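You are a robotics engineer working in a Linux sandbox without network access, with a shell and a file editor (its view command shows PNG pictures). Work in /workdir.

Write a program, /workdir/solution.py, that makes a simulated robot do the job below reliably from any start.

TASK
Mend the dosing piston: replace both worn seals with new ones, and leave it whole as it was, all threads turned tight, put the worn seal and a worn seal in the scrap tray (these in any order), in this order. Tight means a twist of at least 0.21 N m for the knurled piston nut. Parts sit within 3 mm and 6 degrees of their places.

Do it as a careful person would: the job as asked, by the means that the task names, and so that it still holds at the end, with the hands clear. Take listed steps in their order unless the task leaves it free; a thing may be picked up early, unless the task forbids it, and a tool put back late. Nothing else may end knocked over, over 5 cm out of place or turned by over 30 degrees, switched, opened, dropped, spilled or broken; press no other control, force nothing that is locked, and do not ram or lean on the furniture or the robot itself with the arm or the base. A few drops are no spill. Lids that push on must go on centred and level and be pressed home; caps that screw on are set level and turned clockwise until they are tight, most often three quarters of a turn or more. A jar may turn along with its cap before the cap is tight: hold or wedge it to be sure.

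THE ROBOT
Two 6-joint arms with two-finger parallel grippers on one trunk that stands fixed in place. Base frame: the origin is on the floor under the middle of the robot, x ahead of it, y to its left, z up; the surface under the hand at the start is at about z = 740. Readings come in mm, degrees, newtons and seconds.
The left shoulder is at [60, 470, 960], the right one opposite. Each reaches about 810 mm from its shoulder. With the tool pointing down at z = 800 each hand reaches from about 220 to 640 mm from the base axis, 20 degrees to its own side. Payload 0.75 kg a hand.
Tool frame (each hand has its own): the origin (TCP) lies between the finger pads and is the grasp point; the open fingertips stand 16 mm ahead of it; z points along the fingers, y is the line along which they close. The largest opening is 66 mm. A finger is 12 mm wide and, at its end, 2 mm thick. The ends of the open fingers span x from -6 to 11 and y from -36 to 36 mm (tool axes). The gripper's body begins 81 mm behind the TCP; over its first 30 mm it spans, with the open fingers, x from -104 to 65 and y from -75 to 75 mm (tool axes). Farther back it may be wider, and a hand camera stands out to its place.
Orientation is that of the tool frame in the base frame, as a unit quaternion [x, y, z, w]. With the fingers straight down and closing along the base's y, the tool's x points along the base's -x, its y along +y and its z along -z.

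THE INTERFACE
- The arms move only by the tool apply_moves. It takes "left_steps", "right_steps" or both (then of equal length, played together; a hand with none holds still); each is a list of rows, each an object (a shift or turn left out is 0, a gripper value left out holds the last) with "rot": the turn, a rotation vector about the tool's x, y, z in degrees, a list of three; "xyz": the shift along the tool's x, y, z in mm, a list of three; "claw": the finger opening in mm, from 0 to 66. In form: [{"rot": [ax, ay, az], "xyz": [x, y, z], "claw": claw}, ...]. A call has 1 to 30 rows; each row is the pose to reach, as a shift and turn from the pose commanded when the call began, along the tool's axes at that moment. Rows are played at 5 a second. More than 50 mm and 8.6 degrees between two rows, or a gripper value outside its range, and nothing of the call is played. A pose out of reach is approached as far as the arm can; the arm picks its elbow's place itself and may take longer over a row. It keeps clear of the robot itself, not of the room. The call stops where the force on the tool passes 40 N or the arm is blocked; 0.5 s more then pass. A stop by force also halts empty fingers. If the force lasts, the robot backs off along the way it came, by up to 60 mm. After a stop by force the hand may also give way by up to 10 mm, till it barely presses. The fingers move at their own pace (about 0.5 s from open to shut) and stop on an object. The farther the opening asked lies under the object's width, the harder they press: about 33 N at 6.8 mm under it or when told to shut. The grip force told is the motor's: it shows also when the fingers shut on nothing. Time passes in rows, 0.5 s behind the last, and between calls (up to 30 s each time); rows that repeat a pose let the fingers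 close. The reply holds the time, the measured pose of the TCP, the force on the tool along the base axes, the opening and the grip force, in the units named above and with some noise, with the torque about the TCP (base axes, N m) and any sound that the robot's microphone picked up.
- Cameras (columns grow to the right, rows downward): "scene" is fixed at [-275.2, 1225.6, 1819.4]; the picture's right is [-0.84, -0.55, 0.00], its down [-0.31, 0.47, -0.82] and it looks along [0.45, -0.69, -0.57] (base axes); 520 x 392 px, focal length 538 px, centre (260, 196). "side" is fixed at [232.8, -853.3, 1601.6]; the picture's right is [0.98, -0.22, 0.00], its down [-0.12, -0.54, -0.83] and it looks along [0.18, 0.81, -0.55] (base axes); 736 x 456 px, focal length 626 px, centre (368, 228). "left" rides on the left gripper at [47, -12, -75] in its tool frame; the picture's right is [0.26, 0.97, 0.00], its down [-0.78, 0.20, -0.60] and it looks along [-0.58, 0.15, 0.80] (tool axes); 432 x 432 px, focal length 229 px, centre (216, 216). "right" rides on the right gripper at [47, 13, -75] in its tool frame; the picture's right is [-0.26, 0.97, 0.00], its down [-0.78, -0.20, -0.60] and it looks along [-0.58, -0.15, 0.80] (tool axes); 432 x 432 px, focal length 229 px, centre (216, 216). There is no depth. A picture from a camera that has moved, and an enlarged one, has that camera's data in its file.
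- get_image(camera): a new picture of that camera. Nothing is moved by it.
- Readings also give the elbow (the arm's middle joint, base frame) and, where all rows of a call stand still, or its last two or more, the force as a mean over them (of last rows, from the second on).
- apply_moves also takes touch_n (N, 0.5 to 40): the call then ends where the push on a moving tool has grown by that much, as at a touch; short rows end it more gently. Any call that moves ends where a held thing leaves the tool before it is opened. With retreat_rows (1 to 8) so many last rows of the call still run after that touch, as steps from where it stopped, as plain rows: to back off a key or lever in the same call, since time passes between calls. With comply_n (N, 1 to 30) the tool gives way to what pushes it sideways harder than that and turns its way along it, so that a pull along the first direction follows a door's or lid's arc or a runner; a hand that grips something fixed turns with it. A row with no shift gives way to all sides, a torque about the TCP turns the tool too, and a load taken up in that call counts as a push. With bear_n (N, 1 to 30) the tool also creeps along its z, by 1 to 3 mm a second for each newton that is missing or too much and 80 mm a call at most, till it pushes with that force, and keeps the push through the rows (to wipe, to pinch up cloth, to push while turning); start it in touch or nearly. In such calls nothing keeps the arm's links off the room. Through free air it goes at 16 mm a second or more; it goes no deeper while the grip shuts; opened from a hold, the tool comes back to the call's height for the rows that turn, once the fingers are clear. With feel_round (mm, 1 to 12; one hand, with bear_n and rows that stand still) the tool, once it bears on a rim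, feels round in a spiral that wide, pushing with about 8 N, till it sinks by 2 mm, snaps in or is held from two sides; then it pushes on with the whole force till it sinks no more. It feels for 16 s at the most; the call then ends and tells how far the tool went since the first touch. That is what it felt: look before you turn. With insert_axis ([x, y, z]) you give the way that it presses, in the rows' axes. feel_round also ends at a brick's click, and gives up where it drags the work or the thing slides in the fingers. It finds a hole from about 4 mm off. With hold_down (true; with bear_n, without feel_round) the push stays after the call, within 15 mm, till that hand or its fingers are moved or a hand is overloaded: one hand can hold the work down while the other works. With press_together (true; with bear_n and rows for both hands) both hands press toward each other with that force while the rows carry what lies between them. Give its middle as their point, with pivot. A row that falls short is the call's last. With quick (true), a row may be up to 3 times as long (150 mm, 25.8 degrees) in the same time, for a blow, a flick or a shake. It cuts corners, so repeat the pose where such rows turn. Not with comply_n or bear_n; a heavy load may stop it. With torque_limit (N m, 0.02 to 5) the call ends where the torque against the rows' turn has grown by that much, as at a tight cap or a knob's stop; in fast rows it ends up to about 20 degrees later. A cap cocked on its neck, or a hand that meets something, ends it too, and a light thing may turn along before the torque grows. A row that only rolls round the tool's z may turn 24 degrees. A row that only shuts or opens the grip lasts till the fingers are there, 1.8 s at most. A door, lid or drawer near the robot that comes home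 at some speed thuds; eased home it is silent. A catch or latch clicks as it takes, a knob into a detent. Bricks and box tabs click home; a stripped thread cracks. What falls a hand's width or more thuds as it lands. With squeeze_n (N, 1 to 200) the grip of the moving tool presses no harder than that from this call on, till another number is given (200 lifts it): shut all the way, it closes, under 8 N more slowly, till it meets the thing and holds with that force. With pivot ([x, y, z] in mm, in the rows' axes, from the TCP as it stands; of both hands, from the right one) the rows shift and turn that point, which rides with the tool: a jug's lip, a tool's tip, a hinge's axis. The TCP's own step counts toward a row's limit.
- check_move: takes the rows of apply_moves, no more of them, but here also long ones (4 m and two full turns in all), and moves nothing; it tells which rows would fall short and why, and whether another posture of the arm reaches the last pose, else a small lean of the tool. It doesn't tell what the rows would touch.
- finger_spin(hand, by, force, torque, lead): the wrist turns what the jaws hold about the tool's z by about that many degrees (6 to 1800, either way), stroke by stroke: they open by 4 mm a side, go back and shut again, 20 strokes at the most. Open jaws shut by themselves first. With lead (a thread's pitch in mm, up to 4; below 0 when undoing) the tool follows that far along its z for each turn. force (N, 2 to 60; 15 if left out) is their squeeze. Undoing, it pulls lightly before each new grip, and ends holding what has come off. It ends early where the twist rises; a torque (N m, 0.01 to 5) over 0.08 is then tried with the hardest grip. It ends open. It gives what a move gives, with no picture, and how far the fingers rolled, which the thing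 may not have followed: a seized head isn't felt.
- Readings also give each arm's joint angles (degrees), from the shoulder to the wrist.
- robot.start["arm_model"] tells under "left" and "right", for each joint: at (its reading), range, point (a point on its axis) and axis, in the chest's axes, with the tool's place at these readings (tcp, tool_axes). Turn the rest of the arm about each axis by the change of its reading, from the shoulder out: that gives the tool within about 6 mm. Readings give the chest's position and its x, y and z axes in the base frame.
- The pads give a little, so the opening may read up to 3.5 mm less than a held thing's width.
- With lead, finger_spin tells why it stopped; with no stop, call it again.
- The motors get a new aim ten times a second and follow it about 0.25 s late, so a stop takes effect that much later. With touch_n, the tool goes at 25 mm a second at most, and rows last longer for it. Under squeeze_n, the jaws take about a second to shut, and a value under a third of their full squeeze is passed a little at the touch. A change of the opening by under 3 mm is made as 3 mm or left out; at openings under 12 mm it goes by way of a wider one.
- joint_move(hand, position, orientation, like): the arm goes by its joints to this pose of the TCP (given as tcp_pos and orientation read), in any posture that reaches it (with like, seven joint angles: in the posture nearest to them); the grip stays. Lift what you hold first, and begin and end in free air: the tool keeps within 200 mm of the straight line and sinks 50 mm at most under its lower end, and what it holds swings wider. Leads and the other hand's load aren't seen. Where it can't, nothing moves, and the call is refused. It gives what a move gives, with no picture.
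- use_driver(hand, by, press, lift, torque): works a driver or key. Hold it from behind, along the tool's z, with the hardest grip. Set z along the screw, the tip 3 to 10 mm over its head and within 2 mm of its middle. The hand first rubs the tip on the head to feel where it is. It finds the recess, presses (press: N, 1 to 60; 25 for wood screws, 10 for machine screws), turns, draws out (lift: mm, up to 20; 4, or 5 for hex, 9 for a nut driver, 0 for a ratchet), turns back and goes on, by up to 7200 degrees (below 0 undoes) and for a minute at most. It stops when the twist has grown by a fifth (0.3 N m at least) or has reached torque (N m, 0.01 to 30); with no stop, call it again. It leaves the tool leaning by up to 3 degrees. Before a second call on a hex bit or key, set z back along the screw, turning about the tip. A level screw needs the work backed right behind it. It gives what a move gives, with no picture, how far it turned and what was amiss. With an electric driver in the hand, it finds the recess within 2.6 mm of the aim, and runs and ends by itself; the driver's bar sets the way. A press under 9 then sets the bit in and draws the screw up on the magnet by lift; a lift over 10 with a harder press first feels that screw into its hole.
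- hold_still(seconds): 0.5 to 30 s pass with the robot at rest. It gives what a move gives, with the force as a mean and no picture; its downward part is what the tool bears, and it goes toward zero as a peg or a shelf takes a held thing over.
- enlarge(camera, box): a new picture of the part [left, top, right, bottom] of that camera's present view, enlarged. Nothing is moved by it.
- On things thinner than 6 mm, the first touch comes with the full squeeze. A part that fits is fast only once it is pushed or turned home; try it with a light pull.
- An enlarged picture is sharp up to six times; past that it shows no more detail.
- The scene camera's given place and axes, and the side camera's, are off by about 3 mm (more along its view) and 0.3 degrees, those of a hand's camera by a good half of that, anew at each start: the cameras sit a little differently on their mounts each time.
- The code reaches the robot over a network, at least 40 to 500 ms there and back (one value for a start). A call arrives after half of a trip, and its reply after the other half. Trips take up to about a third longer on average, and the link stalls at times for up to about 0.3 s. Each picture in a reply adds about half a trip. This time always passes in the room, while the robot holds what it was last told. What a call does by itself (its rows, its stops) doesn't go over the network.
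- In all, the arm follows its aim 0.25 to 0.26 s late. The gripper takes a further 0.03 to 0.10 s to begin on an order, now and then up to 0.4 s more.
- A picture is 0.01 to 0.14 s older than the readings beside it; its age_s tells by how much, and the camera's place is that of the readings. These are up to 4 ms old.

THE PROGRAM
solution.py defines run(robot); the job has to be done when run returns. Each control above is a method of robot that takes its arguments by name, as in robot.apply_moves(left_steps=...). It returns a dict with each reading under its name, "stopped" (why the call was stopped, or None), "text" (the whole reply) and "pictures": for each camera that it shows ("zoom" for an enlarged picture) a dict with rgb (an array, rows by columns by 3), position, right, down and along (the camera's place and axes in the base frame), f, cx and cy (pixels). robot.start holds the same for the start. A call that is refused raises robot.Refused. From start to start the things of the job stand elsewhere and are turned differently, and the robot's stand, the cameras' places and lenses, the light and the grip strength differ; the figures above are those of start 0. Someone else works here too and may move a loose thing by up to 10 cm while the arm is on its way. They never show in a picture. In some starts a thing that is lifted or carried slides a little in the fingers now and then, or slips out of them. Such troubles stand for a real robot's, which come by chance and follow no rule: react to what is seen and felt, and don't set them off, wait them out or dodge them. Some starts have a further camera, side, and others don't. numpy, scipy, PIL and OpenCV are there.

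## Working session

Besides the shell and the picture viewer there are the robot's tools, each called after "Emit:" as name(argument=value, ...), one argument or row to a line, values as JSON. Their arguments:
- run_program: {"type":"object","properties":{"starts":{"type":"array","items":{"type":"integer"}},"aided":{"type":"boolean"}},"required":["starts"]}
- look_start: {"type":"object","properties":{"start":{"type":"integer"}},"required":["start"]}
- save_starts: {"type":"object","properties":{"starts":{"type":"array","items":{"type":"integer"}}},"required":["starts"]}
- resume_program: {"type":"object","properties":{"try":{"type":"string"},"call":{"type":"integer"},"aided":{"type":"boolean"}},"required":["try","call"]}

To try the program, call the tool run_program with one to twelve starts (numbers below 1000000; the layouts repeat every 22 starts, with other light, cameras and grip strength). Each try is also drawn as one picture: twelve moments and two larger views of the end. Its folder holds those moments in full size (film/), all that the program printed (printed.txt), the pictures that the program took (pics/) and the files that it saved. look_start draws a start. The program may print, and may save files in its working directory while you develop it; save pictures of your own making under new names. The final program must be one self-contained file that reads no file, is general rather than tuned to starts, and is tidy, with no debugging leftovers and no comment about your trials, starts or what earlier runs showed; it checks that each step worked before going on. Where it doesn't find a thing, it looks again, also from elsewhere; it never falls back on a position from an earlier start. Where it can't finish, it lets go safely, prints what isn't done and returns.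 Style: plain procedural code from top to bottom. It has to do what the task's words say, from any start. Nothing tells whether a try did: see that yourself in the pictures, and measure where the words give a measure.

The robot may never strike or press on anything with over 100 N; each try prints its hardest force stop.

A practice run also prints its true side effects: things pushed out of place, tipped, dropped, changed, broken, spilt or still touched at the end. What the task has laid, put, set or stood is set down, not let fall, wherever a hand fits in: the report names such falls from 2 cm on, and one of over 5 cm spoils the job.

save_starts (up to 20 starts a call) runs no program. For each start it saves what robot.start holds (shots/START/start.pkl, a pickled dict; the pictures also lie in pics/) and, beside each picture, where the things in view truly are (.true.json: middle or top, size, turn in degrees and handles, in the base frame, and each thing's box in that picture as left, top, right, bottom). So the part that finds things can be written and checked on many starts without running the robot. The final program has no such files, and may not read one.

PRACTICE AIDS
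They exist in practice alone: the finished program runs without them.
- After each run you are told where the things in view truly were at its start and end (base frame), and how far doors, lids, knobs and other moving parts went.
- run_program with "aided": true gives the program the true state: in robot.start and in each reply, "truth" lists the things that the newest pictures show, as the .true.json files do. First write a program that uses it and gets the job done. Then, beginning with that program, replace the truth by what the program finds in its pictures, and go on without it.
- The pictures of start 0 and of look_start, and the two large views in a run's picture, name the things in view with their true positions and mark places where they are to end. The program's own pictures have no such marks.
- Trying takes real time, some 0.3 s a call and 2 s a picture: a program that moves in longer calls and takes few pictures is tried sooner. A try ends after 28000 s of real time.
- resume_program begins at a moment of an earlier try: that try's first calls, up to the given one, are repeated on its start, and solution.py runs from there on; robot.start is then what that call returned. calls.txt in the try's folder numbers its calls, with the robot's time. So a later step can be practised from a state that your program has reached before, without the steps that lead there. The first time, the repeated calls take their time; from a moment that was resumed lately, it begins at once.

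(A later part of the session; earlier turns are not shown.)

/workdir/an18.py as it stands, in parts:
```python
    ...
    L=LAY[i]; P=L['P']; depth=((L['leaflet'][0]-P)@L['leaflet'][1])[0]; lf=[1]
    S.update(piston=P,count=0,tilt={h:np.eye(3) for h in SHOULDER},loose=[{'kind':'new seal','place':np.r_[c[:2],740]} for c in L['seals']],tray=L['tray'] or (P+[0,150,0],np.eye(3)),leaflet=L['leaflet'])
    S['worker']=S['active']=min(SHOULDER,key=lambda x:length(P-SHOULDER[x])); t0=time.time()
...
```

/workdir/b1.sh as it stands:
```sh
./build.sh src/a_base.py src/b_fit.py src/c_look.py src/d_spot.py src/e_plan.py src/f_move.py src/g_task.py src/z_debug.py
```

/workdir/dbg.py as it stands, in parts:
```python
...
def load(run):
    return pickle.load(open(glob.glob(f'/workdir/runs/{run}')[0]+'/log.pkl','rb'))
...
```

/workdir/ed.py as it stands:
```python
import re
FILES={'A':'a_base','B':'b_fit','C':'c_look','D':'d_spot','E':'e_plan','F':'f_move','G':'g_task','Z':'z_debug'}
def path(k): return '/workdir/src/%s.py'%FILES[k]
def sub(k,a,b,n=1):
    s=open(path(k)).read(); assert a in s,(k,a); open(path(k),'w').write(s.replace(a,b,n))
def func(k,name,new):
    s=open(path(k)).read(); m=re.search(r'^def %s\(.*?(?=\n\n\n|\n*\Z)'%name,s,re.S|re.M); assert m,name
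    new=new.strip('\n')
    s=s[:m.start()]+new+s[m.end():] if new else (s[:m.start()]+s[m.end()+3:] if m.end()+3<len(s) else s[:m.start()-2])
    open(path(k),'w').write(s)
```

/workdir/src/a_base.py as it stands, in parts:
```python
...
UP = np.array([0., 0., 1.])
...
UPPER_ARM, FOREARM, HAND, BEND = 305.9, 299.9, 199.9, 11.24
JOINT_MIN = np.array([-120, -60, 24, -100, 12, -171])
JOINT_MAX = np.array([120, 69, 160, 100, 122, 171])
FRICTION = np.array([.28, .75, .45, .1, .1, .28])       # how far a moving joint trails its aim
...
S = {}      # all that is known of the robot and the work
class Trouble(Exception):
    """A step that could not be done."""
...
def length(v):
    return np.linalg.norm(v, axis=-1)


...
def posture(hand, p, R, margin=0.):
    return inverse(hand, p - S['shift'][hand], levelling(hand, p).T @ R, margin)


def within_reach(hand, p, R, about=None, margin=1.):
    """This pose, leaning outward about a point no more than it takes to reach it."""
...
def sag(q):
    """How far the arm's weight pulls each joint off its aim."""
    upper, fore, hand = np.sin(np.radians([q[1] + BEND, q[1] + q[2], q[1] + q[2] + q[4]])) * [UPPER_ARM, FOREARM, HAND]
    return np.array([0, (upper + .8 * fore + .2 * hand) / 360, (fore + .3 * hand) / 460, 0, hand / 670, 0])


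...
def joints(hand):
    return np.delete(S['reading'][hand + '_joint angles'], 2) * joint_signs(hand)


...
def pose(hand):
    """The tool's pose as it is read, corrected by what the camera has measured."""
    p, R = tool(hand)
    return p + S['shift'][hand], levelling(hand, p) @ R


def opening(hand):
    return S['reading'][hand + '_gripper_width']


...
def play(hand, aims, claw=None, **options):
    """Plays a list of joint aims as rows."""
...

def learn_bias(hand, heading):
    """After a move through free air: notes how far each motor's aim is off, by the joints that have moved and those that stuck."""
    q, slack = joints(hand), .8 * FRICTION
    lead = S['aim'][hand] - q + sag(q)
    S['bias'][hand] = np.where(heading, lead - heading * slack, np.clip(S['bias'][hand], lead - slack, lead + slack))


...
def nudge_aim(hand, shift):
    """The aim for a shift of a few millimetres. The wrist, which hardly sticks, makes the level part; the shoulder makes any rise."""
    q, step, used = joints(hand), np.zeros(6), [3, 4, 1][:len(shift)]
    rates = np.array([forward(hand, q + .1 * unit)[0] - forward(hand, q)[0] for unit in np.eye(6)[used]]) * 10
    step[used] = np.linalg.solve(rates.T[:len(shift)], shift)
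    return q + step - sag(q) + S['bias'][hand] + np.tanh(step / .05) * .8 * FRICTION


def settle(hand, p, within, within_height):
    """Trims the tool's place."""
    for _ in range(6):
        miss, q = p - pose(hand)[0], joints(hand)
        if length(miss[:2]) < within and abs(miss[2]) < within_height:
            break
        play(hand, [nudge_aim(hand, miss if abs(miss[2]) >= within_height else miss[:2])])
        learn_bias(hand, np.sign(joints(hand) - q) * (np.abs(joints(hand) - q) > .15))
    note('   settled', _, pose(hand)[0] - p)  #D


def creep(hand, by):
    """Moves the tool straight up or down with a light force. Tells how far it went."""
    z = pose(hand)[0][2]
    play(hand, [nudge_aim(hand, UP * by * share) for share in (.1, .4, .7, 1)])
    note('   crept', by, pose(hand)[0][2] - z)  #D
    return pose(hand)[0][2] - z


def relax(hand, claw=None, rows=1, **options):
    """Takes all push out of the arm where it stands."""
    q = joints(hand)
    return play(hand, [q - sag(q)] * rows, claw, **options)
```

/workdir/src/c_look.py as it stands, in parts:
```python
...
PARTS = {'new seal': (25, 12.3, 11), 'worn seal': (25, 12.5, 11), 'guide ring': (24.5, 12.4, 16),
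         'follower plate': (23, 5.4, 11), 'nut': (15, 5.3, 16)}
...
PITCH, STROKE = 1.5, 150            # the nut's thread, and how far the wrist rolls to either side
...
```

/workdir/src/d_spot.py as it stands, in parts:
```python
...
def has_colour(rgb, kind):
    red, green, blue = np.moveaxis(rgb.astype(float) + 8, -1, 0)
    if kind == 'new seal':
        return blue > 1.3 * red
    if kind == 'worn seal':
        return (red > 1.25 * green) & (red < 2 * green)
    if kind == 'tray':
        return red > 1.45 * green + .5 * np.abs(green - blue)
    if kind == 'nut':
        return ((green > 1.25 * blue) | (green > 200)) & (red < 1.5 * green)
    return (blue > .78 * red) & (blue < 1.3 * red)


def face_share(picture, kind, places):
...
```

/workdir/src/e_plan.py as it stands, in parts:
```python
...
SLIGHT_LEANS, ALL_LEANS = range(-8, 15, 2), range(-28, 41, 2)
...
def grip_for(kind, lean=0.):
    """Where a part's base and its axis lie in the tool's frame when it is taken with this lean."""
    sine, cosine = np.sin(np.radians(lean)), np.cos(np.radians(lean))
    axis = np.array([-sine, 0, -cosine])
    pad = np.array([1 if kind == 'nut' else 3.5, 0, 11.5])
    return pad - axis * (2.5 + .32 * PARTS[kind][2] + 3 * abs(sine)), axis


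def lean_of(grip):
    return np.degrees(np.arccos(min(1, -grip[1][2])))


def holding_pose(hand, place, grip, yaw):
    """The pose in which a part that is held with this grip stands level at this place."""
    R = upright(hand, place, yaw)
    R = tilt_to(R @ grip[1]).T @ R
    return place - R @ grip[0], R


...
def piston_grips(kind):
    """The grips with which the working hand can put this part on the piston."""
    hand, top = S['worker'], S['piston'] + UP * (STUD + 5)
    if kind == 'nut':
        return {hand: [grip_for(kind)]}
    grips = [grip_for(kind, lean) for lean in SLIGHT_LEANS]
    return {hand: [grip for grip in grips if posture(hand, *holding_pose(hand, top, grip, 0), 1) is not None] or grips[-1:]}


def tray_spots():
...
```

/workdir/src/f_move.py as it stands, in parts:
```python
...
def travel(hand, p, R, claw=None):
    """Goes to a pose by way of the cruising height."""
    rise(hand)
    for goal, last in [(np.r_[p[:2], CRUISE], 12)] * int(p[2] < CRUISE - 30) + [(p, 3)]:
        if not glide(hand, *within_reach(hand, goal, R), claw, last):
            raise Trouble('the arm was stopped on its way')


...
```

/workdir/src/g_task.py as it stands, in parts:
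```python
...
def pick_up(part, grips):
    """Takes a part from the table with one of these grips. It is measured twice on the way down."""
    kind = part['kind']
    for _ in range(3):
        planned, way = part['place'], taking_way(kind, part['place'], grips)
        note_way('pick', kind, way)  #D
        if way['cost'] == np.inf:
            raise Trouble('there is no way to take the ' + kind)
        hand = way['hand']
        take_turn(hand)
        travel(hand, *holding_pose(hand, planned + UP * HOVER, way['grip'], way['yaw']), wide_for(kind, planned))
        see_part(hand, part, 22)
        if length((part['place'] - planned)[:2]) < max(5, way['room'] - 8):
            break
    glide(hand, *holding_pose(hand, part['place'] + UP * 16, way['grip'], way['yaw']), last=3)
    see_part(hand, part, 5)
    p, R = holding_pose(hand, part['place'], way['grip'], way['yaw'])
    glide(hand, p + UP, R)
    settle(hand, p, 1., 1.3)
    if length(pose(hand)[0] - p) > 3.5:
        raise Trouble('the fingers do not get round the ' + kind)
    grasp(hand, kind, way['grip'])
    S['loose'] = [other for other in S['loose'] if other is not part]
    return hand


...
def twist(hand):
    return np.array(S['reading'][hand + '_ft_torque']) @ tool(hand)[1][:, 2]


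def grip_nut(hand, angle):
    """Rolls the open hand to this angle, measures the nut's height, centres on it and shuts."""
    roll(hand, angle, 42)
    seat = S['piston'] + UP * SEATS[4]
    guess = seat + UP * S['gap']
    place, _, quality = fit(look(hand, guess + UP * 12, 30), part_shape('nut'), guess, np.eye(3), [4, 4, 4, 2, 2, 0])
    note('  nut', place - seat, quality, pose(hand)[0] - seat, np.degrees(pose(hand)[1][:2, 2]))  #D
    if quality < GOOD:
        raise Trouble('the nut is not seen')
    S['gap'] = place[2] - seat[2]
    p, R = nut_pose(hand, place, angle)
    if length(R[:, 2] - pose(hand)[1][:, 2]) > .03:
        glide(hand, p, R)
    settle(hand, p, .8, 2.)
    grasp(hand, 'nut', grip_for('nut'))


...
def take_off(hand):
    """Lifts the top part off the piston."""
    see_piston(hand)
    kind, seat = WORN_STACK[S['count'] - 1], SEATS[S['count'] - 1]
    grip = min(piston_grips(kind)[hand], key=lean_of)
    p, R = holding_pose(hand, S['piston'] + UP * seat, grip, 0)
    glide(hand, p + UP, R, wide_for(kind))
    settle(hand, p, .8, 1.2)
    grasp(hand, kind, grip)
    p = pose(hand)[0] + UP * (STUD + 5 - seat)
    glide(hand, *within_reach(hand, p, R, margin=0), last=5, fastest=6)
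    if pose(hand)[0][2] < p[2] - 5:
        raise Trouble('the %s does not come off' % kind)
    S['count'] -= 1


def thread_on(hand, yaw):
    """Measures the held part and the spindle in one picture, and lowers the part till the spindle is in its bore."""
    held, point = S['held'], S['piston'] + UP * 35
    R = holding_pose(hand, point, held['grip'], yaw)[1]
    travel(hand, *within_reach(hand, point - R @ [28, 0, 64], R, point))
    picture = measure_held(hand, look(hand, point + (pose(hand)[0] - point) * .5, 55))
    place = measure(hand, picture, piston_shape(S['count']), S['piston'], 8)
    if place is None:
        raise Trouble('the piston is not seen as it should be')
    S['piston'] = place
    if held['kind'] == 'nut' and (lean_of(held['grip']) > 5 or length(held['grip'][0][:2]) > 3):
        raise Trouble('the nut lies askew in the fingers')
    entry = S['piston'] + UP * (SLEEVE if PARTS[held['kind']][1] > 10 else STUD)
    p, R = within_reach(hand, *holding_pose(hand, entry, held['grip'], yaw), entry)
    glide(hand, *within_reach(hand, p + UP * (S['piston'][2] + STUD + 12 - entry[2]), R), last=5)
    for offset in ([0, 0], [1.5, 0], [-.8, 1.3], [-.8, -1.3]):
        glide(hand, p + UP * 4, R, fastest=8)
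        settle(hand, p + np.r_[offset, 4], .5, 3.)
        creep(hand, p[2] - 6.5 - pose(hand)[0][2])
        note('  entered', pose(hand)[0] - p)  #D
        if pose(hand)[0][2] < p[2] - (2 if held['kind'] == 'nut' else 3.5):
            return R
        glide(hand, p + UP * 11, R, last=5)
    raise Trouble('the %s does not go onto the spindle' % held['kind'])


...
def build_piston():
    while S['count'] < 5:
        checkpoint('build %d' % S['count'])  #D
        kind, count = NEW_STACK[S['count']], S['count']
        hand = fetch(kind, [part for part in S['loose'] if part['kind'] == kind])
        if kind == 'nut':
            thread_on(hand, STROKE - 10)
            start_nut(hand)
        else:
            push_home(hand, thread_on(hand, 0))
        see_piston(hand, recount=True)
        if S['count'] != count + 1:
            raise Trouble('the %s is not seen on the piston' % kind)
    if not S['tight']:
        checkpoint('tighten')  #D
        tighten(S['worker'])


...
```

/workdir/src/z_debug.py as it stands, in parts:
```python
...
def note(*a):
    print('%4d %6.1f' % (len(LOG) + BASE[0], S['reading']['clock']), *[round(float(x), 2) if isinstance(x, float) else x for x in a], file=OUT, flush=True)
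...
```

```bash
cd /workdir && cat > p1.py <<'E'
from ed import *
sub('A',"JOINT_MIN = np.array([-120, -60, 24,","JOINT_MIN = np.array([-120, -60, 34,")
func('A','learn_bias','''
def learn_bias(hand, heading, trust=1.):
    """After a move through free air: notes how far each motor's aim is off, by the joints that have moved and those that stuck."""
    q, slack, bias = joints(hand), .8 * FRICTION, S['bias'][hand]
    lead = S['aim'][hand] - q + sag(q)
    S['bias'][hand] = bias + trust * (np.where(heading, lead - heading * slack, np.clip(bias, lead - slack, lead + slack)) - bias)
''')
func('A','settle','''
def settle(hand, p, within, within_height):
    """Trims the tool's place, and tells whether it is about there."""
    for attempt in range(14):
        miss, q, ease = p - pose(hand)[0], joints(hand), 1 + max(0, attempt - 5) / 8
        level, high = length(miss[:2]) < within * ease, abs(miss[2]) < within_height * ease
        if level and high:
            break
        play(hand, [nudge_aim(hand, miss[:2] if high else miss)])
        learn_bias(hand, np.sign(joints(hand) - q) * (np.abs(joints(hand) - q) > .15), .5)
    note('   settled', attempt, pose(hand)[0] - p)  #D
    return length(pose(hand)[0] - p) < 2 + within_height
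''')
func('A','creep','''
def creep(hand, by):
    """Moves the tool straight up or down with a light force. Tells how far it went."""
    z, gone = pose(hand)[0][2], 0.
    for _ in range(3):
        if (by - gone) * np.sign(by) > 2:
            play(hand, [nudge_aim(hand, UP * (by - gone) * share) for share in (.1, .4, .7, 1)])
            gone = pose(hand)[0][2] - z
            note('   crept', by, gone)  #D
    return gone
''')
sub('G',"return np.array(S['reading'][hand + '_ft_torque']) @","return -np.array(S['reading'][hand + '_ft_torque']) @")
func('G','grasp','''
def grasp(hand, kind, grip, p):
    """Brings the open fingers to p, shuts them, gently if the part is soft, and checks by their opening that they hold it."""
    if not settle(hand, p, .9, 1.8 if kind == 'nut' else 1.3):
        raise Trouble('the fingers do not get round the ' + kind)
    soft = kind == 'new seal'
    relax(hand, 0, 9 if soft else 4, squeeze_n=5 if soft else 200)
    note('  shut', kind, opening(hand), S['reading'][hand + '_finger_force'], pose(hand)[0] - p)  #D
    if not -7 < opening(hand) - 2 * PARTS[kind][0] < 1.5:
        raise Trouble('the fingers did not shut on the ' + kind)
    S['held'] = {'kind': kind, 'grip': grip, 'width': opening(hand)}
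''')
sub('G','''    settle(hand, p, 1., 1.3)
    if length(pose(hand)[0] - p) > 3.5:
        raise Trouble('the fingers do not get round the ' + kind)
    grasp(hand, kind, way['grip'])
''','''    grasp(hand, kind, way['grip'], p)
''')
sub('G','''    settle(hand, p, .8, 2.)
    grasp(hand, 'nut', grip_for('nut'))
''','''    grasp(hand, 'nut', grip_for('nut'), p)
''')
sub('G','''    settle(hand, p, .8, 1.2)
    grasp(hand, kind, grip)
''','''    grasp(hand, kind, grip, p)
''')
sub('E','''    if kind == 'nut':
        return {hand: [grip_for(kind)]}
    grips = [grip_for(kind, lean) for lean in SLIGHT_LEANS]
    return {hand: [grip for grip in grips if posture(hand, *holding_pose(hand, top, grip, 0), 1) is not None] or grips[-1:]}
''','''    grips = [grip_for(kind, lean) for lean in SLIGHT_LEANS]
    grips = [grip for grip in grips if posture(hand, *holding_pose(hand, top, grip, 0), 1) is not None] or grips[-1:]
    return {hand: [min(grips, key=lean_of)] if kind == 'nut' else grips}
''')
sub('G',"""    if held['kind'] == 'nut' and (lean_of(held['grip']) > 5 or length(held['grip'][0][:2]) > 3):
        raise Trouble('the nut lies askew in the fingers')
""","""    if held['kind'] == 'nut' and (length(held['grip'][1] - meant[1]) > .1 or length((held['grip'][0] - meant[0])[:2]) > 3):
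        raise Trouble('the nut lies askew in the fingers')
""")
sub('G',"""    R = holding_pose(hand, point, held['grip'], yaw)[1]
    travel(hand, *within_reach(hand, point - R""","""    meant = held['grip']
    R = holding_pose(hand, point, held['grip'], yaw)[1]
    travel(hand, *within_reach(hand, point - R""")
sub('G',"thread_on(hand, STROKE - 10)","thread_on(hand, 0)")
E
python3 p1.py && bash b1.sh && sed -i 's/tilt={h:np.eye(3) for h in SHOULDER},/tilt={h:np.eye(3) for h in SHOULDER},shift={h:np.zeros(3) for h in SHOULDER},/' an18.py && python3 an18.py; python3 - <<'E'
import pickle, numpy as np
L=pickle.load(open('/workdir/lay.pkl','rb'))
for i in range(22):
    P=L[i]['P']; print(i, P[:2], int(min(np.hypot(P[0]-60,P[1]-s) for s in (470,-470))), end=' | ')
E
```

```text
 0 d184 || l c0 l0 y0 r45; l c0 l0 y0 r45; || F none; F none; TRAY 10/0 l c146 l0 y0 r5, l c146 l0 y0 r5 0 2
 1 d184 || l c0 l0 y0 r37; l c0 l0 y0 r37; || l c13 l0 y-90 r23; l c13 l0 y-90 r22; TRAY 10/0 l c150 l0 y30 r5, l c150 l0 y30 r5 0 2
 2 d137 || F l c47 l16 y0 r45; F l c47 l16 y0 r45; || F r c75 l0 y100 r23; F r c75 l0 y100 r23; TRAY 10/0 l c149 l0 y20 r5, l c149 l0 y20 r5 0 2
 3 d158 || l c0 l0 y0 r32; l c0 l0 y0 r32; || F l c139 l28 y70 r15; F l c139 l28 y70 r15; TRAY 10/0 l c149 l0 y20 r5, l c149 l0 y20 r5 1 2
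 4 d185 || l c0 l0 y0 r27; l c0 l0 y0 r27; || F l c62 l20 y20 r25; F l c62 l20 y20 r22; TRAY 10/0 l c146 l0 y0 r5, l c149 l0 y20 r5 0 2
 5 d167 || l c5 l2 y0 r48; l c5 l2 y0 r48; || F l c150 l0 y70 r5; F l c164 l0 y-110 r5; TRAY 10/0 l c146 l0 y0 r5, l c146 l0 y0 r5 1 2
 6 d122 || l c0 l0 y0 r37; l c0 l0 y0 r37; || l c42 l14 y0 r33; l c42 l14 y0 r33; TRAY 10/0 l c152 l0 y40 r5, l c152 l0 y40 r5 0 3
 7 d158 || r c0 l0 y0 r41; r c0 l0 y0 r41; || r c4 l0 y-30 r20; r c25 l6 y-30 r19; TRAY 4/5 l c189 l12 y0 r4, l c444 l12 y0 r9 0 1
 8 d136 || l c39 l-4 y-130 r19; l c91 l0 y10 r10; || l c117 l-4 y80 r10; l c148 l0 y-50 r5; TRAY 10/0 l c147 l0 y10 r5, l c147 l0 y10 r5 1 2
 9 d167 || r c3 l0 y-20 r22; r c3 l0 y-20 r22; || r c18 l0 y120 r21; r c46 l0 y120 r17; TRAY 5/10 r c151 l0 y-50 r5, r c153 l0 y-50 r5 0 3
10 d188 || l c15 l0 y-100 r20; l c15 l0 y-100 r20; || F l c55 l18 y10 r26; F l c55 l18 y10 r26; TRAY 10/0 l c152 l0 y40 r5, l c152 l0 y40 r5 0 3
11 d173 || l c0 l0 y0 r27; l c0 l0 y0 r27; || l c0 l0 y0 r25; l c0 l0 y0 r25; TRAY 10/0 l c146 l0 y0 r5, l c159 l0 y40 r4 0 2
12 d176 || l c52 l12 y-110 r21; l c52 l12 y-110 r21; || l c44 l-4 y-90 r18; l c44 l-4 y-90 r18; TRAY 10/0 l c146 l0 y0 r5, l c146 l0 y0 r5 1 3
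13 d188 || l c29 l-6 y0 r18; l c31 l-6 y0 r18; || F r c88 l-4 y-110 r20; F r c105 l-10 y-100 r21; TRAY 10/0 l c149 l0 y20 r5, l c149 l0 y20 r5 1 3
14 d128 || l c30 l-4 y-120 r20; l c50 l-8 y-130 r19; || l c25 l-2 y130 r20; l c56 l4 y-60 r16; TRAY 10/0 l c146 l0 y0 r5, l c147 l0 y-10 r5 1 2
15 d182 || F l c116 l-14 y-150 r14; F l c172 l16 y30 r8; || l c24 l-4 y80 r20; l c42 l-8 y80 r19; TRAY 10/0 l c146 l0 y0 r5, l c149 l0 y20 r5 1 2
16 d121 || l c23 l8 y0 r29; l c23 l8 y0 r29; || F r c63 l0 y20 r20; F r c63 l0 y20 r20; TRAY 10/0 l c149 l0 y20 r5, l c149 l0 y20 r5 0 3
17 d161 || l c30 l10 y0 r63; l c30 l10 y0 r63; || F l c171 l16 y30 r8; F l c183 l16 y30 r6; TRAY 10/0 l c146 l0 y0 r5, l c146 l0 y0 r5 0 2
18 d152 || l c23 l8 y0 r22; l c23 l8 y0 r22; || F r c78 l0 y120 r24; F r c78 l0 y120 r24; TRAY 0/10 r c149 l0 y-20 r5, r c149 l0 y-20 r5 0 2
19 d163 || F l c47 l16 y0 r39; F l c47 l16 y0 r39; || l c55 l12 y-40 r18; l c60 l12 y-40 r18; TRAY 10/0 l c146 l0 y0 r5, l c149 l0 y-20 r5 0 2
20 d134 || l c1 l0 y10 r20; l c1 l0 y10 r20; || l c30 l10 y0 r20; l c36 l10 y0 r19; TRAY 10/0 l c146 l0 y0 r5, l c146 l0 y0 r5 0 2
21 d104 || F none; F none; || F none; F none; TRAY 10/0 l c146 l0 y0 r5, l c146 l0 y0 r5 2 2
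0 [542. 163.] 571 | 1 [442. 163.] 490 | 2 [392.  63.] 525 | 3 [392. 113.] 487 | 4 [442. 113.] 522 | 5 [392. 163.] 452 | 6 [442. 113.] 522 | 7 [ 427. -127.] 502 | 8 [442.  63.] 558 | 9 [ 392. -162.] 452 | 10 [442. 113.] 522 | 11 [492. 213.] 502 | 12 [392. 113.] 487 | 13 [392.  63.] 525 | 14 [442. 163.] 490 | 15 [442. 113.] 522 | 16 [442.  13.] 595 | 17 [492. 163.] 529 | 18 [442.  13.] 595 | 19 [492. 213.] 502 | 20 [442. 113.] 522 | 21 [392. 163.] 452 | 
```

Emit:
run_program(
  starts=[1,7,11,16],
  aided=true,
)

```text
start 1: the program ran to its end; ended at 1116 s after 679 calls; force stops 0; side effects: none; picture: runs/021_start1/film.png
truly, at the start (base frame, mm): new seal middle [548.0, 206.0, 745.0], turned -124.0 degrees; guide ring middle [442.0, 163.0, 834.0], turned -90.0 degrees; new seal middle [297.0, 55.0, 745.0], turned -176.0 degrees; follower plate middle [442.0, 163.0, 858.0], turned -90.0 degrees; knurled piston nut middle [442.0, 163.0, 872.0], turned -90.0 degrees; worn seal middle [442.0, 163.0, 820.0], turned -90.0 degrees; worn seal middle [442.0, 163.0, 847.0], turned -90.0 degrees; scrap top [347.0, 263.0, 744.0], turned -59.0 degrees; white spares box left front ear middle [330.0, -115.0, 741.0], turned to -0.0 degrees (shut 90.0, open 0.0); white spares box left side middle [422.0, -115.0, 741.0], turned to -0.0 degrees (shut 90.0, open 0.0); white spares box inner wall middle [273.0, -222.0, 741.0], turned to -0.0 degrees (shut 90.0, open 0.0); white spares box wall top middle [301.0, -222.0, 741.0], turned to -0.0 degrees (shut 90.0, open 0.0); white spares box front wall middle [330.0, -222.0, 741.0], turned to -0.0 degrees (shut 90.0, open 0.0); bronze silencer middle [454.0, 467.0, 770.0], turned -90.0 degrees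; coil plug middle [377.0, 443.0, 754.0], turned -90.0 degrees; scrap tray middle [347.0, 263.0, 754.0], turned -59.0 degrees
truly, at the end (base frame, mm): new seal middle [442.0, 162.0, 820.0], turned -159.0 degrees; guide ring middle [442.0, 162.0, 834.0], turned -121.0 degrees; new seal middle [442.0, 162.0, 847.0], turned -158.0 degrees; follower plate middle [442.0, 163.0, 858.0], turned -92.0 degrees; knurled piston nut middle [442.0, 163.0, 872.0], turned -44.0 degrees; worn seal middle [256.0, -35.0, 745.0], turned 144.0 degrees; worn seal middle [315.0, 132.0, 745.0], turned -114.0 degrees; scrap top [347.0, 263.0, 744.0], turned -59.0 degrees; knurled coil nut middle [312.0, 443.0, 748.0], turned 90.0 degrees; knurled coil nut middle [312.0, 503.0, 748.0], turned 90.0 degrees; seal tin middle [322.0, -433.0, 750.0], turned -78.0 degrees; coil plug middle [377.0, 443.0, 754.0], turned -90.0 degrees; coil plug middle [377.0, 503.0, 754.0], turned -90.0 degrees; knurled coil nut middle [312.0, 563.0, 748.0], turned 90.0 degrees; coil plug middle [377.0, 563.0, 754.0], turned -90.0 degrees; bronze silencer middle [454.0, 467.0, 770.0], turned -90.0 degrees
truly, parts that move: white spares box left front ear turns from 90 (shut) to 0 (open) degrees: -0 at the start, -0 to -0 on the way, -0 at the end; white spares box left side turns from 90 (shut) to 0 (open) degrees: -0 at the start, -0 to -0 on the way, -0 at the end; white spares box inner wall turns from 90 (shut) to 0 (open) degrees: -0 at the start, -0 to -0 on the way, -0 at the end; white spares box wall top turns from 90 (shut) to 0 (open) degrees: -0 at the start, -0 to -0 on the way, -0 at the end; white spares box front wall turns from 90 (shut) to 0 (open) degrees: -0 at the start, -0 to -0 on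 the way, -0 at the end; white spares box right front ear turns from 90 (shut) to 0 (open) degrees: -0 at the start, -0 to -0 on the way, -0 at the end; white spares box left back ear turns from 90 (shut) to 0 (open) degrees: 0 at the start, 0 to 0 on the way, 0 at the end; white spares box left lid wing turns from 90 (shut) to 0 (open) degrees: 0 at the start, 0 to 0 on the way, 0 at the end
Trouble: the new seal is not seen in the fingers. Taking stock again.
Trouble: the new seal slipped out of the fingers. Taking stock again.
The nut is tight with 0.35 N m.
Trouble: the fingers did not shut on the worn seal. Taking stock again.
Trouble: the fingers did not shut on the worn seal. Taking stock again.
Trouble: the fingers did not shut on the worn seal. Taking stock again.
Trouble: the fingers did not shut on the worn seal. Taking stock again.
Trouble: the fingers did not shut on the worn seal. Taking stock again.
Trouble: the fingers did not shut on the worn seal. Taking stock again.
Trouble: the fingers did not shut on the worn seal. Taking stock again.
Trouble: the fingers did not shut on the worn seal. Taking stock again.
Trouble: the fingers did not shut on the worn seal. Taking stock again.
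Trouble: the fingers did not shut on the worn seal. Taking stock again.
Not done: laying both worn seals in the scrap tray.

start 7: the program ran to its end; ended at 1001 s after 619 calls; force stops 0; side effects: none; picture: runs/021_start7/film.png
truly, at the start (base frame, mm): new seal middle [321.0, -21.0, 745.0], turned 166.0 degrees; guide ring middle [427.0, -127.0, 834.0], turned -135.0 degrees; new seal middle [356.0, -206.0, 745.0], turned 29.0 degrees; follower plate middle [427.0, -127.0, 858.0], turned -135.0 degrees; knurled piston nut middle [427.0, -127.0, 872.0], turned -135.0 degrees; worn seal middle [427.0, -127.0, 820.0], turned -135.0 degrees; worn seal middle [427.0, -127.0, 847.0], turned -135.0 degrees; scrap top [515.0, -3.0, 744.0], turned -140.0 degrees; scrap tray middle [515.0, -3.0, 754.0], turned -140.0 degrees; knurled coil nut middle [534.0, 163.0, 748.0], turned 45.0 degrees; coil plug middle [579.0, 117.0, 754.0], turned -135.0 degrees; white spares box left side middle [217.0, -309.0, 741.0], turned to -0.0 degrees (shut 90.0, open 0.0); white spares box left back ear middle [282.0, -375.0, 741.0], turned to 0.0 degrees (shut 90.0, open 0.0); piston leaflet middle [598.0, -320.0, 873.0], turned -129.0 degrees; knurled coil nut middle [576.0, 205.0, 748.0], turned 45.0 degrees; bronze silencer middle [652.0, 80.0, 770.0], turned -135.0 degrees
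truly, at the end (base frame, mm): new seal middle [428.0, -127.0, 847.0], turned 147.0 degrees; guide ring middle [427.0, -127.0, 834.0], turned -158.0 degrees; new seal middle [428.0, -127.0, 820.0], turned 61.0 degrees; follower plate middle [428.0, -127.0, 858.0], turned -141.0 degrees; knurled piston nut middle [427.0, -127.0, 872.0], turned -86.0 degrees; worn seal middle [194.0, -110.0, 745.0], turned -2.0 degrees; worn seal middle [314.0, -297.0, 745.0], turned -145.0 degrees; scrap top [515.0, -3.0, 744.0], turned -140.0 degrees; white spares box lid middle [268.0, -512.0, 741.0], turned to -0.0 degrees (shut 90.0, open 0.0); white spares box back wall middle [206.0, -451.0, 741.0], turned to -0.0 degrees (shut 90.0, open 0.0); white spares box left lid wing middle [338.0, -446.0, 741.0], turned to 0.0 degrees (shut 90.0, open 0.0); white spares box left back ear middle [282.0, -375.0, 741.0], turned to 0.0 degrees (shut 90.0, open 0.0); white spares box lid flap middle [326.0, -570.0, 741.0], turned to 0.0 degrees (shut 90.0, open 0.0); white spares box right lid wing middle [202.0, -582.0, 741.0], turned to 0.0 degrees (shut 90.0, open 0.0); white spares box middle [141.0, -385.0, 741.0], turned -135.0 degrees; white spares box left side middle [217.0, -309.0, 741.0], turned to -0.0 degrees (shut 90.0, open 0.0)
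truly, parts that move: white spares box left side turns from 90 (shut) to 0 (open) degrees: -0 at the start, -0 to -0 on the way, -0 at the end; white spares box left back ear turns from 90 (shut) to 0 (open) degrees: 0 at the start, 0 to 0 on the way, 0 at the end; white spares box left front ear turns from 90 (shut) to 0 (open) degrees: -0 at the start, -0 to -0 on the way, -0 at the end; white spares box left lid wing turns from 90 (shut) to 0 (open) degrees: 0 at the start, 0 to 0 on the way, 0 at the end; white spares box back wall turns from 90 (shut) to 0 (open) degrees: -0 at the start, -0 to -0 on the way, -0 at the end; white spares box lid turns from 90 (shut) to 0 (open) degrees: -0 at the start, -0 to -0 on the way, -0 at the end; white spares box lid flap turns from 90 (shut) to 0 (open) degrees: 0 at the start, 0 to 0 on the way, 0 at the end; white spares box right lid wing turns from 90 (shut) to 0 (open) degrees: 0 at the start, 0 to 0 on the way, 0 at the end
The nut is tight with 0.33 N m.
Trouble: the fingers did not shut on the worn seal. Taking stock again.
Trouble: the fingers did not shut on the worn seal. Taking stock again.
Trouble: the fingers did not shut on the worn seal. Taking stock again.
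Trouble: the fingers did not shut on the worn seal. Taking stock again.
Trouble: the fingers did not shut on the worn seal. Taking stock again.
Trouble: the fingers did not shut on the worn seal. Taking stock again.
Trouble: the fingers did not shut on the worn seal. Taking stock again.
Trouble: the fingers did not shut on the worn seal. Taking stock again.
Trouble: the fingers did not shut on the worn seal. Taking stock again.
Trouble: the fingers did not shut on the worn seal. Taking stock again.
Trouble: the fingers did not shut on the worn seal. Taking stock again.
Trouble: the worn seal is not where it was. Taking stock again.
Not done: laying both worn seals in the scrap tray.

start 11: the program ran to its end; ended at 1232 s after 708 calls; force stops 0; side effects: none; picture: runs/021_start11/film.png
truly, at the start (base frame, mm): new seal middle [379.0, 123.0, 745.0], turned 101.0 degrees; guide ring middle [492.0, 213.0, 834.0], turned -90.0 degrees; new seal middle [501.0, 96.0, 745.0], turned -144.0 degrees; follower plate middle [492.0, 213.0, 858.0], turned -90.0 degrees; knurled piston nut middle [492.0, 213.0, 872.0], turned -90.0 degrees; worn seal middle [492.0, 213.0, 820.0], turned -90.0 degrees; worn seal middle [492.0, 213.0, 847.0], turned -90.0 degrees; scrap top [383.0, 276.0, 744.0], turned -120.0 degrees; seal tin middle [372.0, -383.0, 750.0], turned -78.0 degrees; fuse carton middle [462.0, -387.0, 750.0], turned -96.0 degrees; filter cartridge middle [552.0, -382.0, 750.0], turned -90.0 degrees; white spares box right front ear middle [380.0, -280.0, 741.0], turned to -0.0 degrees (shut 90.0, open 0.0); white spares box right side middle [472.0, -280.0, 741.0], turned to -0.0 degrees (shut 90.0, open 0.0); scrap tray middle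 [383.0, 276.0, 754.0], turned -120.0 degrees; coil plug middle [427.0, 493.0, 754.0], turned -90.0 degrees; knurled coil nut middle [362.0, 493.0, 748.0], turned 90.0 degrees
truly, at the end (base frame, mm): new seal middle [492.0, 212.0, 847.0], turned 113.0 degrees; guide ring middle [492.0, 212.0, 834.0], turned -93.0 degrees; new seal middle [493.0, 213.0, 820.0], turned -136.0 degrees; follower plate middle [492.0, 213.0, 858.0], turned -101.0 degrees; knurled piston nut middle [492.0, 212.0, 872.0], turned -92.0 degrees; worn seal middle [306.0, 52.0, 745.0], turned -118.0 degrees; worn seal middle [400.0, 43.0, 745.0], turned -120.0 degrees; scrap top [383.0, 276.0, 744.0], turned -120.0 degrees; knurled coil nut middle [362.0, 493.0, 748.0], turned 90.0 degrees; seal tin middle [372.0, -383.0, 750.0], turned -78.0 degrees; knurled coil nut middle [362.0, 553.0, 748.0], turned 90.0 degrees; coil plug middle [427.0, 493.0, 754.0], turned -90.0 degrees; knurled coil nut middle [362.0, 613.0, 748.0], turned 90.0 degrees; coil plug middle [427.0, 553.0, 754.0], turned -90.0 degrees; fuse carton middle [462.0, -387.0, 750.0], turned -96.0 degrees; bronze silencer middle [504.0, 517.0, 770.0], turned -90.0 degrees
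truly, parts that move: white spares box right front ear turns from 90 (shut) to 0 (open) degrees: -0 at the start, -0 to -0 on the way, -0 at the end; white spares box right side turns from 90 (shut) to 0 (open) degrees: -0 at the start, -0 to -0 on the way, -0 at the end; white spares box left side turns from 90 (shut) to 0 (open) degrees: -0 at the start, -0 to -0 on the way, -0 at the end; white spares box left back ear turns from 90 (shut) to 0 (open) degrees: 0 at the start, 0 to 0 on the way, 0 at the end; white spares box left front ear turns from 90 (shut) to 0 (open) degrees: -0 at the start, -0 to -0 on the way, -0 at the end; white spares box front wall turns from 90 (shut) to 0 (open) degrees: -0 at the start, -0 to -0 on the way, -0 at the end; white spares box wall top turns from 90 (shut) to 0 (open) degrees: -0 at the start, -0 to -0 on the way, -0 at the end; white spares box inner wall turns from 90 (shut) to 0 (open) degrees: -0 at the start, -0 to -0 on the way, -0 at the end
Trouble: the new seal does not go home. Taking stock again.
The nut is tight with 0.31 N m.
Trouble: the fingers did not shut on the worn seal. Taking stock again.
Trouble: the fingers did not shut on the worn seal. Taking stock again.
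Trouble: the fingers did not shut on the worn seal. Taking stock again.
Trouble: the fingers did not shut on the worn seal. Taking stock again.
Trouble: the fingers did not shut on the worn seal. Taking stock again.
Trouble: the fingers did not shut on the worn seal. Taking stock again.
Trouble: the fingers did not shut on the worn seal. Taking stock again.
Trouble: the fingers did not shut on the worn seal. Taking stock again.
Trouble: the fingers did not shut on the worn seal. Taking stock again.
Trouble: the fingers did not shut on the worn seal. Taking stock again.
Trouble: the fingers did not shut on the worn seal. Taking stock again.
Not done: laying both worn seals in the scrap tray.

start 16: the program ran to its end; ended at 1172 s after 712 calls; force stops 0; side effects: none; picture: runs/021_start16/film.png
truly, at the start (base frame, mm): new seal middle [297.0, -35.0, 745.0], turned 140.0 degrees; guide ring middle [442.0, 13.0, 834.0], turned -90.0 degrees; new seal middle [483.0, -130.0, 745.0], turned 101.0 degrees; follower plate middle [442.0, 13.0, 858.0], turned -90.0 degrees; knurled piston nut middle [442.0, 13.0, 872.0], turned -90.0 degrees; worn seal middle [442.0, 13.0, 820.0], turned -90.0 degrees; worn seal middle [442.0, 13.0, 847.0], turned -90.0 degrees; scrap top [445.0, 146.0, 744.0], turned -78.0 degrees; scrap tray middle [445.0, 146.0, 754.0], turned -78.0 degrees; white spares box left front ear middle [330.0, -265.0, 741.0], turned to -0.0 degrees (shut 90.0, open 0.0); white spares box left side middle [422.0, -265.0, 741.0], turned to -0.0 degrees (shut 90.0, open 0.0); coil plug middle [377.0, 293.0, 754.0], turned -90.0 degrees; knurled coil nut middle [312.0, 293.0, 748.0], turned 90.0 degrees; bronze silencer middle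 [454.0, 317.0, 770.0], turned -90.0 degrees; pressure gauge middle [510.0, 317.0, 778.0], turned -90.0 degrees; white spares box left back ear middle [514.0, -266.0, 741.0], turned to 0.0 degrees (shut 90.0, open 0.0)
truly, at the end (base frame, mm): new seal middle [442.0, 12.0, 847.0], turned -163.0 degrees; guide ring middle [442.0, 12.0, 834.0], turned -102.0 degrees; new seal middle [442.0, 12.0, 820.0], turned 54.0 degrees; follower plate middle [443.0, 13.0, 858.0], turned -54.0 degrees; knurled piston nut middle [442.0, 13.0, 871.0], turned 55.0 degrees; worn seal middle [250.0, -84.0, 745.0], turned 158.0 degrees; worn seal middle [255.0, 64.0, 745.0], turned 155.0 degrees; scrap top [445.0, 146.0, 744.0], turned -78.0 degrees; white spares box right front ear middle [330.0, -480.0, 741.0], turned to -0.0 degrees (shut 90.0, open 0.0); knurled coil nut middle [312.0, 413.0, 748.0], turned 90.0 degrees; seal tin middle [322.0, -583.0, 750.0], turned -78.0 degrees; white spares box inner wall middle [273.0, -372.0, 741.0], turned to -0.0 degrees (shut 90.0, open 0.0); white spares box wall top middle [301.0, -372.0, 741.0], turned to -0.0 degrees (shut 90.0, open 0.0); white spares box front wall middle [330.0, -372.0, 741.0], turned to -0.0 degrees (shut 90.0, open 0.0); coil plug middle [377.0, 413.0, 754.0], turned -90.0 degrees; knurled coil nut middle [312.0, 353.0, 748.0], turned 90.0 degrees
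truly, parts that move: white spares box left front ear turns from 90 (shut) to 0 (open) degrees: -0 at the start, -0 to -0 on the way, -0 at the end; white spares box left side turns from 90 (shut) to 0 (open) degrees: -0 at the start, -0 to -0 on the way, -0 at the end; white spares box left back ear turns from 90 (shut) to 0 (open) degrees: 0 at the start, 0 to 0 on the way, 0 at the end; white spares box right front ear turns from 90 (shut) to 0 (open) degrees: -0 at the start, -0 to -0 on the way, -0 at the end; white spares box inner wall turns from 90 (shut) to 0 (open) degrees: -0 at the start, -0 to -0 on the way, -0 at the end; white spares box wall top turns from 90 (shut) to 0 (open) degrees: -0 at the start, -0 to -0 on the way, -0 at the end; white spares box front wall turns from 90 (shut) to 0 (open) degrees: -0 at the start, -0 to -0 on the way, -0 at the end; white spares box left lid wing turns from 90 (shut) to 0 (open) degrees: 0 at the start, 0 to 0 on the way, 0 at the end
The nut is tight with 0.35 N m.
Trouble: the fingers did not shut on the worn seal. Taking stock again.
Trouble: the fingers did not shut on the worn seal. Taking stock again.
Trouble: the fingers did not shut on the worn seal. Taking stock again.
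Trouble: the fingers did not shut on the worn seal. Taking stock again.
Trouble: the fingers did not shut on the worn seal. Taking stock again.
Trouble: the fingers did not shut on the worn seal. Taking stock again.
Trouble: the fingers did not shut on the worn seal. Taking stock again.
Trouble: the fingers did not shut on the worn seal. Taking stock again.
Trouble: the fingers did not shut on the worn seal. Taking stock again.
Trouble: the fingers did not shut on the worn seal. Taking stock again.
Trouble: the fingers did not shut on the worn seal. Taking stock again.
Trouble: the fingers did not shut on the worn seal. Taking stock again.
Not done: laying both worn seals in the scrap tray.
```

```bash
cd /workdir && grep -n -A12 "CHECKPOINT scrap" runs/021_start7/log.txt | head -30; for s in 1 7 11 16; do echo == $s; grep "shut worn\|shut new\|TROUBLE\|turn \|drag\|END" runs/021_start$s/log.txt | grep -v "did not shut" | head -32; done
```

```text
215: 376  542.7 CHECKPOINT scrap
216- 376  542.7 PICK worn seal right [251. -61. 740.] cost 75 lean -24 yaw -20 room 24
217- 380  549.7   measure [ 1.28 -0.58  3.44] [-0.66  0.04] 0.88
218- 382  551.5   measure [-0.06 -0.13  0.27] [0.23 0.5 ] 0.84
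219- 386  555.8    settled 3 [-0.64 -0.63  0.19]
220- 387  557.2   shut worn seal 41.0 28.4 [-0.34  0.17  0.59]
221- 387  557.2 TROUBLE the fingers did not shut on the worn seal
222- 393  564.1   stack [0.42 0.45 0.33 0.49 0.56 0.67 0.57 0.45 0.47 0.48 0.43]
223- 393  564.1   measure [ 1.02  0.74 -0.81] [ 0.32 -0.76] 0.67
224- 399  582.6   leaflet 554 [  95.5  -139.27    0.  ] -38.0 230.84
225- 399  582.6   tray 0.9889873 [514.57 -12.31 740.05] 130.0
226- 399  582.6   spotted worn seal [244.57 -62.31 740.05] 0.88
227- 399  582.6   spotted worn seal [ 314.57 -308.31  740.05] 0.86
228: 399  582.6 CHECKPOINT scrap
229- 399  582.6 PICK worn seal right [245. -62. 740.] cost 64 lean -20 yaw -30 room 23
230- 402  590.9   measure [6.25 0.18 2.22] [-0.52  0.14] 0.88
231- 404  592.8   measure [-0.18  0.24  0.38] [-0.    0.65] 0.84
232- 405  594.6    settled 0 [ 0.41 -0.69  1.09]
233- 406  596.0   shut worn seal 40.2 29.4 [ 0.41 -0.19  0.99]
234- 406  596.0 TROUBLE the fingers did not shut on the worn seal
235- 412  602.9   stack [0.42 0.46 0.35 0.49 0.57 0.67 0.58 0.5  0.5  0.49 0.48]
236- 412  602.9   measure [1.75 0.56 0.1 ] [ 0.06 -0.94] 0.67
237- 418  621.3   leaflet 595 [  85.73 -149.97    0.  ] -39.0 246.62
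238- 418  621.3   tray 0.9894732 [513.71 -10.85 740.14] 130.0
239- 418  621.3   spotted worn seal [242.71 -61.85 740.14] 0.86
240- 418  621.3   spotted worn seal [ 314.71 -305.85  740.14] 0.86
241: 418  621.3 CHECKPOINT scrap
242- 418  621.3 PICK worn seal right [243. -62. 740.] cost 64 lean -20 yaw -30 room 21
243- 421  629.8   measure [ 8.78 -0.52  2.26] [-0.42  0.12] 0.88
244- 423  631.7   measure [-0.37 -0.37  0.61] [0.05 0.63] 0.84
== 1
 125  187.8   shut worn seal 48.6 32.9 [-0.02  0.42  0.99]
 156  232.0   shut worn seal 48.6 33.0 [0.64 0.45 1.18]
 177  273.1   shut new seal 46.7 4.9 [0.66 0.65 0.61]
 192  294.0 TROUBLE the new seal is not seen in the fingers
 244  416.9   shut new seal 48.0 3.2 [ 0.44 -0.86 -1.49]
 301  489.2   shut new seal 46.1 3.1 [ 0.61 -0.98  1.62]
 303  492.2 TROUBLE the new seal slipped out of the fingers
 322  530.6   shut new seal 47.4 4.6 [ 0.45 -1.14  0.14]
 399  636.8   drag 0.02
 405  644.3   turn 150 149.0 0.07 27.8
 413  655.7   turn 150 149.4 0.05 27.8
 420  666.4   turn 150 149.1 0.09 28.5
 427  677.1   turn 150 149.2 0.04 29.1
 433  687.0   turn 150 149.0 0.07 28.2
 440  695.4   turn -104 -104.9 0.07 28.5
 441  696.4   turn -58 -58.7 0.04 28.2
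 442  697.5   turn -12 -12.6 0.05 27.8
 443  698.5   turn 34 32.9 0.04 27.8
 444  699.5   turn 80 79.0 0.04 27.8
 445  700.6   turn 126 125.6 -0.0 27.8
 446  701.6   turn 150 149.5 0.03 27.8
 453  710.1   turn -104 -104.8 0.06 28.8
 454  711.0   turn -58 -58.8 0.04 28.8
 455  712.0   turn -12 -12.8 0.07 28.8
 456  713.0   turn 34 33.3 0.02 28.5
 457  714.0   turn 80 78.8 0.28 27.8
 458  714.8   turn 95 93.7 0.29 27.8
 459  715.5   turn 110 108.6 0.35 27.8
 478  738.7   shut worn seal 40.3 30.0 [ 0.    0.35 -0.76]
 499  784.1   shut worn seal 40.6 29.9 [-0.36  0.19 -1.02]
 520  828.2   shut worn seal 40.6 29.5 [ 1.06 -0.68 -0.59]
 543  869.7   shut worn seal 40.0 29.2 [-0.28  0.11  0.22]
== 7
 118  186.5   shut worn seal 47.2 32.8 [-0.26  0.67  0.36]
 154  235.9   shut worn seal 47.5 33.1 [-0.23  0.39 -0.59]
 180  278.6   shut new seal 47.8 4.5 [-0.01 -0.48 -0.71]
 238  351.8   shut new seal 45.8 4.3 [ 0.03  0.68 -1.09]
 311  457.3   drag 0.02
 315  463.1   turn 150 149.2 0.01 28.8
 322  474.1   turn 150 149.2 0.05 29.0
 330  486.0   turn 150 149.2 0.09 28.0
 337  497.0   turn 150 149.3 0.02 28.5
 347  510.4   turn 150 149.3 0.04 29.0
 354  519.1   turn -104 -104.7 0.02 28.8
 355  520.1   turn -58 -58.9 0.04 28.8
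 356  521.1   turn -12 -12.7 0.01 28.8
 357  522.1   turn 34 33.3 0.0 28.8
 358  523.2   turn 80 79.4 0.04 28.8
 359  524.5   turn 126 125.4 0.06 28.8
 360  525.6   turn 150 149.3 0.03 28.8
 367  534.3   turn -104 -104.9 0.04 28.0
 368  535.3   turn -58 -58.9 0.03 28.0
 369  536.4   turn -12 -12.7 0.05 27.8
 370  537.4   turn 34 32.9 0.13 28.0
 371  538.2   turn 49 48.0 0.2 28.0
 372  539.0   turn 64 63.0 0.22 28.0
 373  540.0   turn 79 78.3 0.19 28.0
 374  540.9   turn 94 92.9 0.33 28.0
 387  557.2   shut worn seal 41.0 28.4 [-0.34  0.17  0.59]
 406  596.0   shut worn seal 40.2 29.4 [ 0.41 -0.19  0.99]
 430  639.0   shut worn seal 40.0 30.6 [0.16 0.83 0.04]
 451  680.1   shut worn seal 40.0 30.4 [-0.09 -0.37  0.  ]
 471  720.0   shut worn seal 40.0 29.7 [-1.74 -0.26 -0.75]
 491  760.4   shut worn seal 40.0 29.7 [-0.73 -0.16 -1.27]
 510  799.1   shut worn seal 40.0 29.5 [-0.61  0.48  1.39]
== 11
 127  213.4   shut worn seal 48.3 33.7 [ 0.03 -0.44 -0.51]
 159  264.9   shut worn seal 48.6 33.2 [ 0.14 -0.67  0.4 ]
 181  303.2   shut new seal 46.2 3.6 [-0.06  0.3   0.85]
 238  382.3   shut new seal 46.2 3.3 [ 0.69 -0.35 -0.32]
 252  401.4 TROUBLE the new seal does not go home
 297  505.5   shut new seal 46.2 3.3 [-0.26 -0.6   0.41]
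 406  665.0   drag 0.05
 412  673.5   turn 150 149.2 0.02 27.9
 419  685.9   turn 150 149.3 -0.0 28.5
 427  698.9   turn 150 149.3 0.04 29.1
 434  711.1   turn 150 149.6 0.04 27.9
 440  722.2   turn 150 149.2 0.02 27.9
 447  734.6   turn 150 149.5 0.02 28.8
 454  744.5   turn -104 -104.6 0.01 29.1
 455  745.6   turn -58 -58.6 0.0 29.1
 456  746.8   turn -12 -12.6 -0.02 29.1
 457  747.9   turn 34 33.0 0.02 29.1
 458  749.1   turn 80 79.1 0.01 29.1
 459  750.3   turn 126 125.0 0.22 29.1
 460  751.2   turn 141 140.3 0.23 29.1
 461  752.2   turn 150 149.3 0.31 29.1
 474  773.1   shut worn seal 39.9 30.5 [-1.35  1.38  0.21]
 495  817.7   shut worn seal 39.9 30.0 [-0.46 -0.29 -1.25]
 516  861.2   shut worn seal 39.6 30.2 [-0.1  -0.44 -0.25]
 537  903.9   shut worn seal 39.9 30.0 [-0.41  0.19  0.33]
 561  949.9   shut worn seal 39.6 30.4 [-1.11 -0.76 -0.66]
 581  991.5   shut worn seal 39.9 29.3 [-1.4   0.17 -0.89]
 606 1038.1   shut worn seal 39.6 29.1 [-0.19 -1.43 -1.12]
 633 1086.6   shut worn seal 39.6 28.6 [-1.85  0.28 -1.46]
 657 1132.5   shut worn seal 39.9 26.6 [-1.26 -0.03 -1.02]
 678 1175.3   shut worn seal 39.3 29.2 [-0.04 -0.46  0.03]
 701 1219.5   shut worn seal 38.7 30.2 [-1.32  0.31 -1.16]
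== 16
 132  199.6   shut worn seal 46.8 32.6 [-0.29 -0.35  1.46]
 169  255.4   shut worn seal 46.8 32.5 [-0.02  0.31  3.4 ]
 208  313.7   shut new seal 48.0 4.8 [ 0.24  0.37 -0.75]
 228  346.4   shut new seal 45.6 4.5 [-0.39  0.47 -1.87]
 281  417.5   shut new seal 46.0 5.2 [ 0.89 -0.55  1.26]
 383  561.0   drag 0.07
 389  568.8   turn 150 149.6 0.01 28.8
 396  579.6   turn 150 149.1 -0.03 28.8
 402  589.6   turn 150 149.4 -0.05 28.0
 409  600.4   turn 150 149.2 -0.01 28.0
 417  612.2   turn 150 149.2 -0.01 29.2
 426  622.7   turn -104 -104.9 -0.0 29.2
 427  623.7   turn -58 -58.8 0.04 29.2
 428  624.7   turn -12 -12.9 0.0 28.8
 429  625.7   turn 34 32.9 0.01 28.8
 430  626.7   turn 80 79.2 -0.02 28.8
 431  627.9   turn 126 125.6 -0.01 28.0
 432  629.0   turn 150 149.5 -0.01 28.0
 441  639.1   turn -104 -104.7 0.01 28.8
 442  640.1   turn -58 -58.7 0.04 28.8
 443  641.1   turn -12 -12.6 -0.0 28.0
 444  642.2   turn 34 33.1 0.14 28.0
 445  643.0   turn 49 48.0 0.17 28.0
 446  643.8   turn 64 63.0 0.24 28.0
 447  644.7   turn 79 78.0 0.27 28.0
 448  645.7   turn 94 93.1 0.25 28.0
 449  646.7   turn 109 107.9 0.35 28.0
 459  660.3   shut worn seal 39.2 28.4 [-0.56  0.45  0.88]
 482  707.9   shut worn seal 38.8 30.1 [ 0.52 -0.23  0.04]
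 504  754.8   shut worn seal 38.8 30.0 [ 0.83 -0.05 -0.45]
 524  799.8   shut worn seal 38.8 30.5 [0.8  1.28 1.13]
 551  849.8   shut worn seal 39.2 29.8 [-0.01  1.05 -0.63]
```

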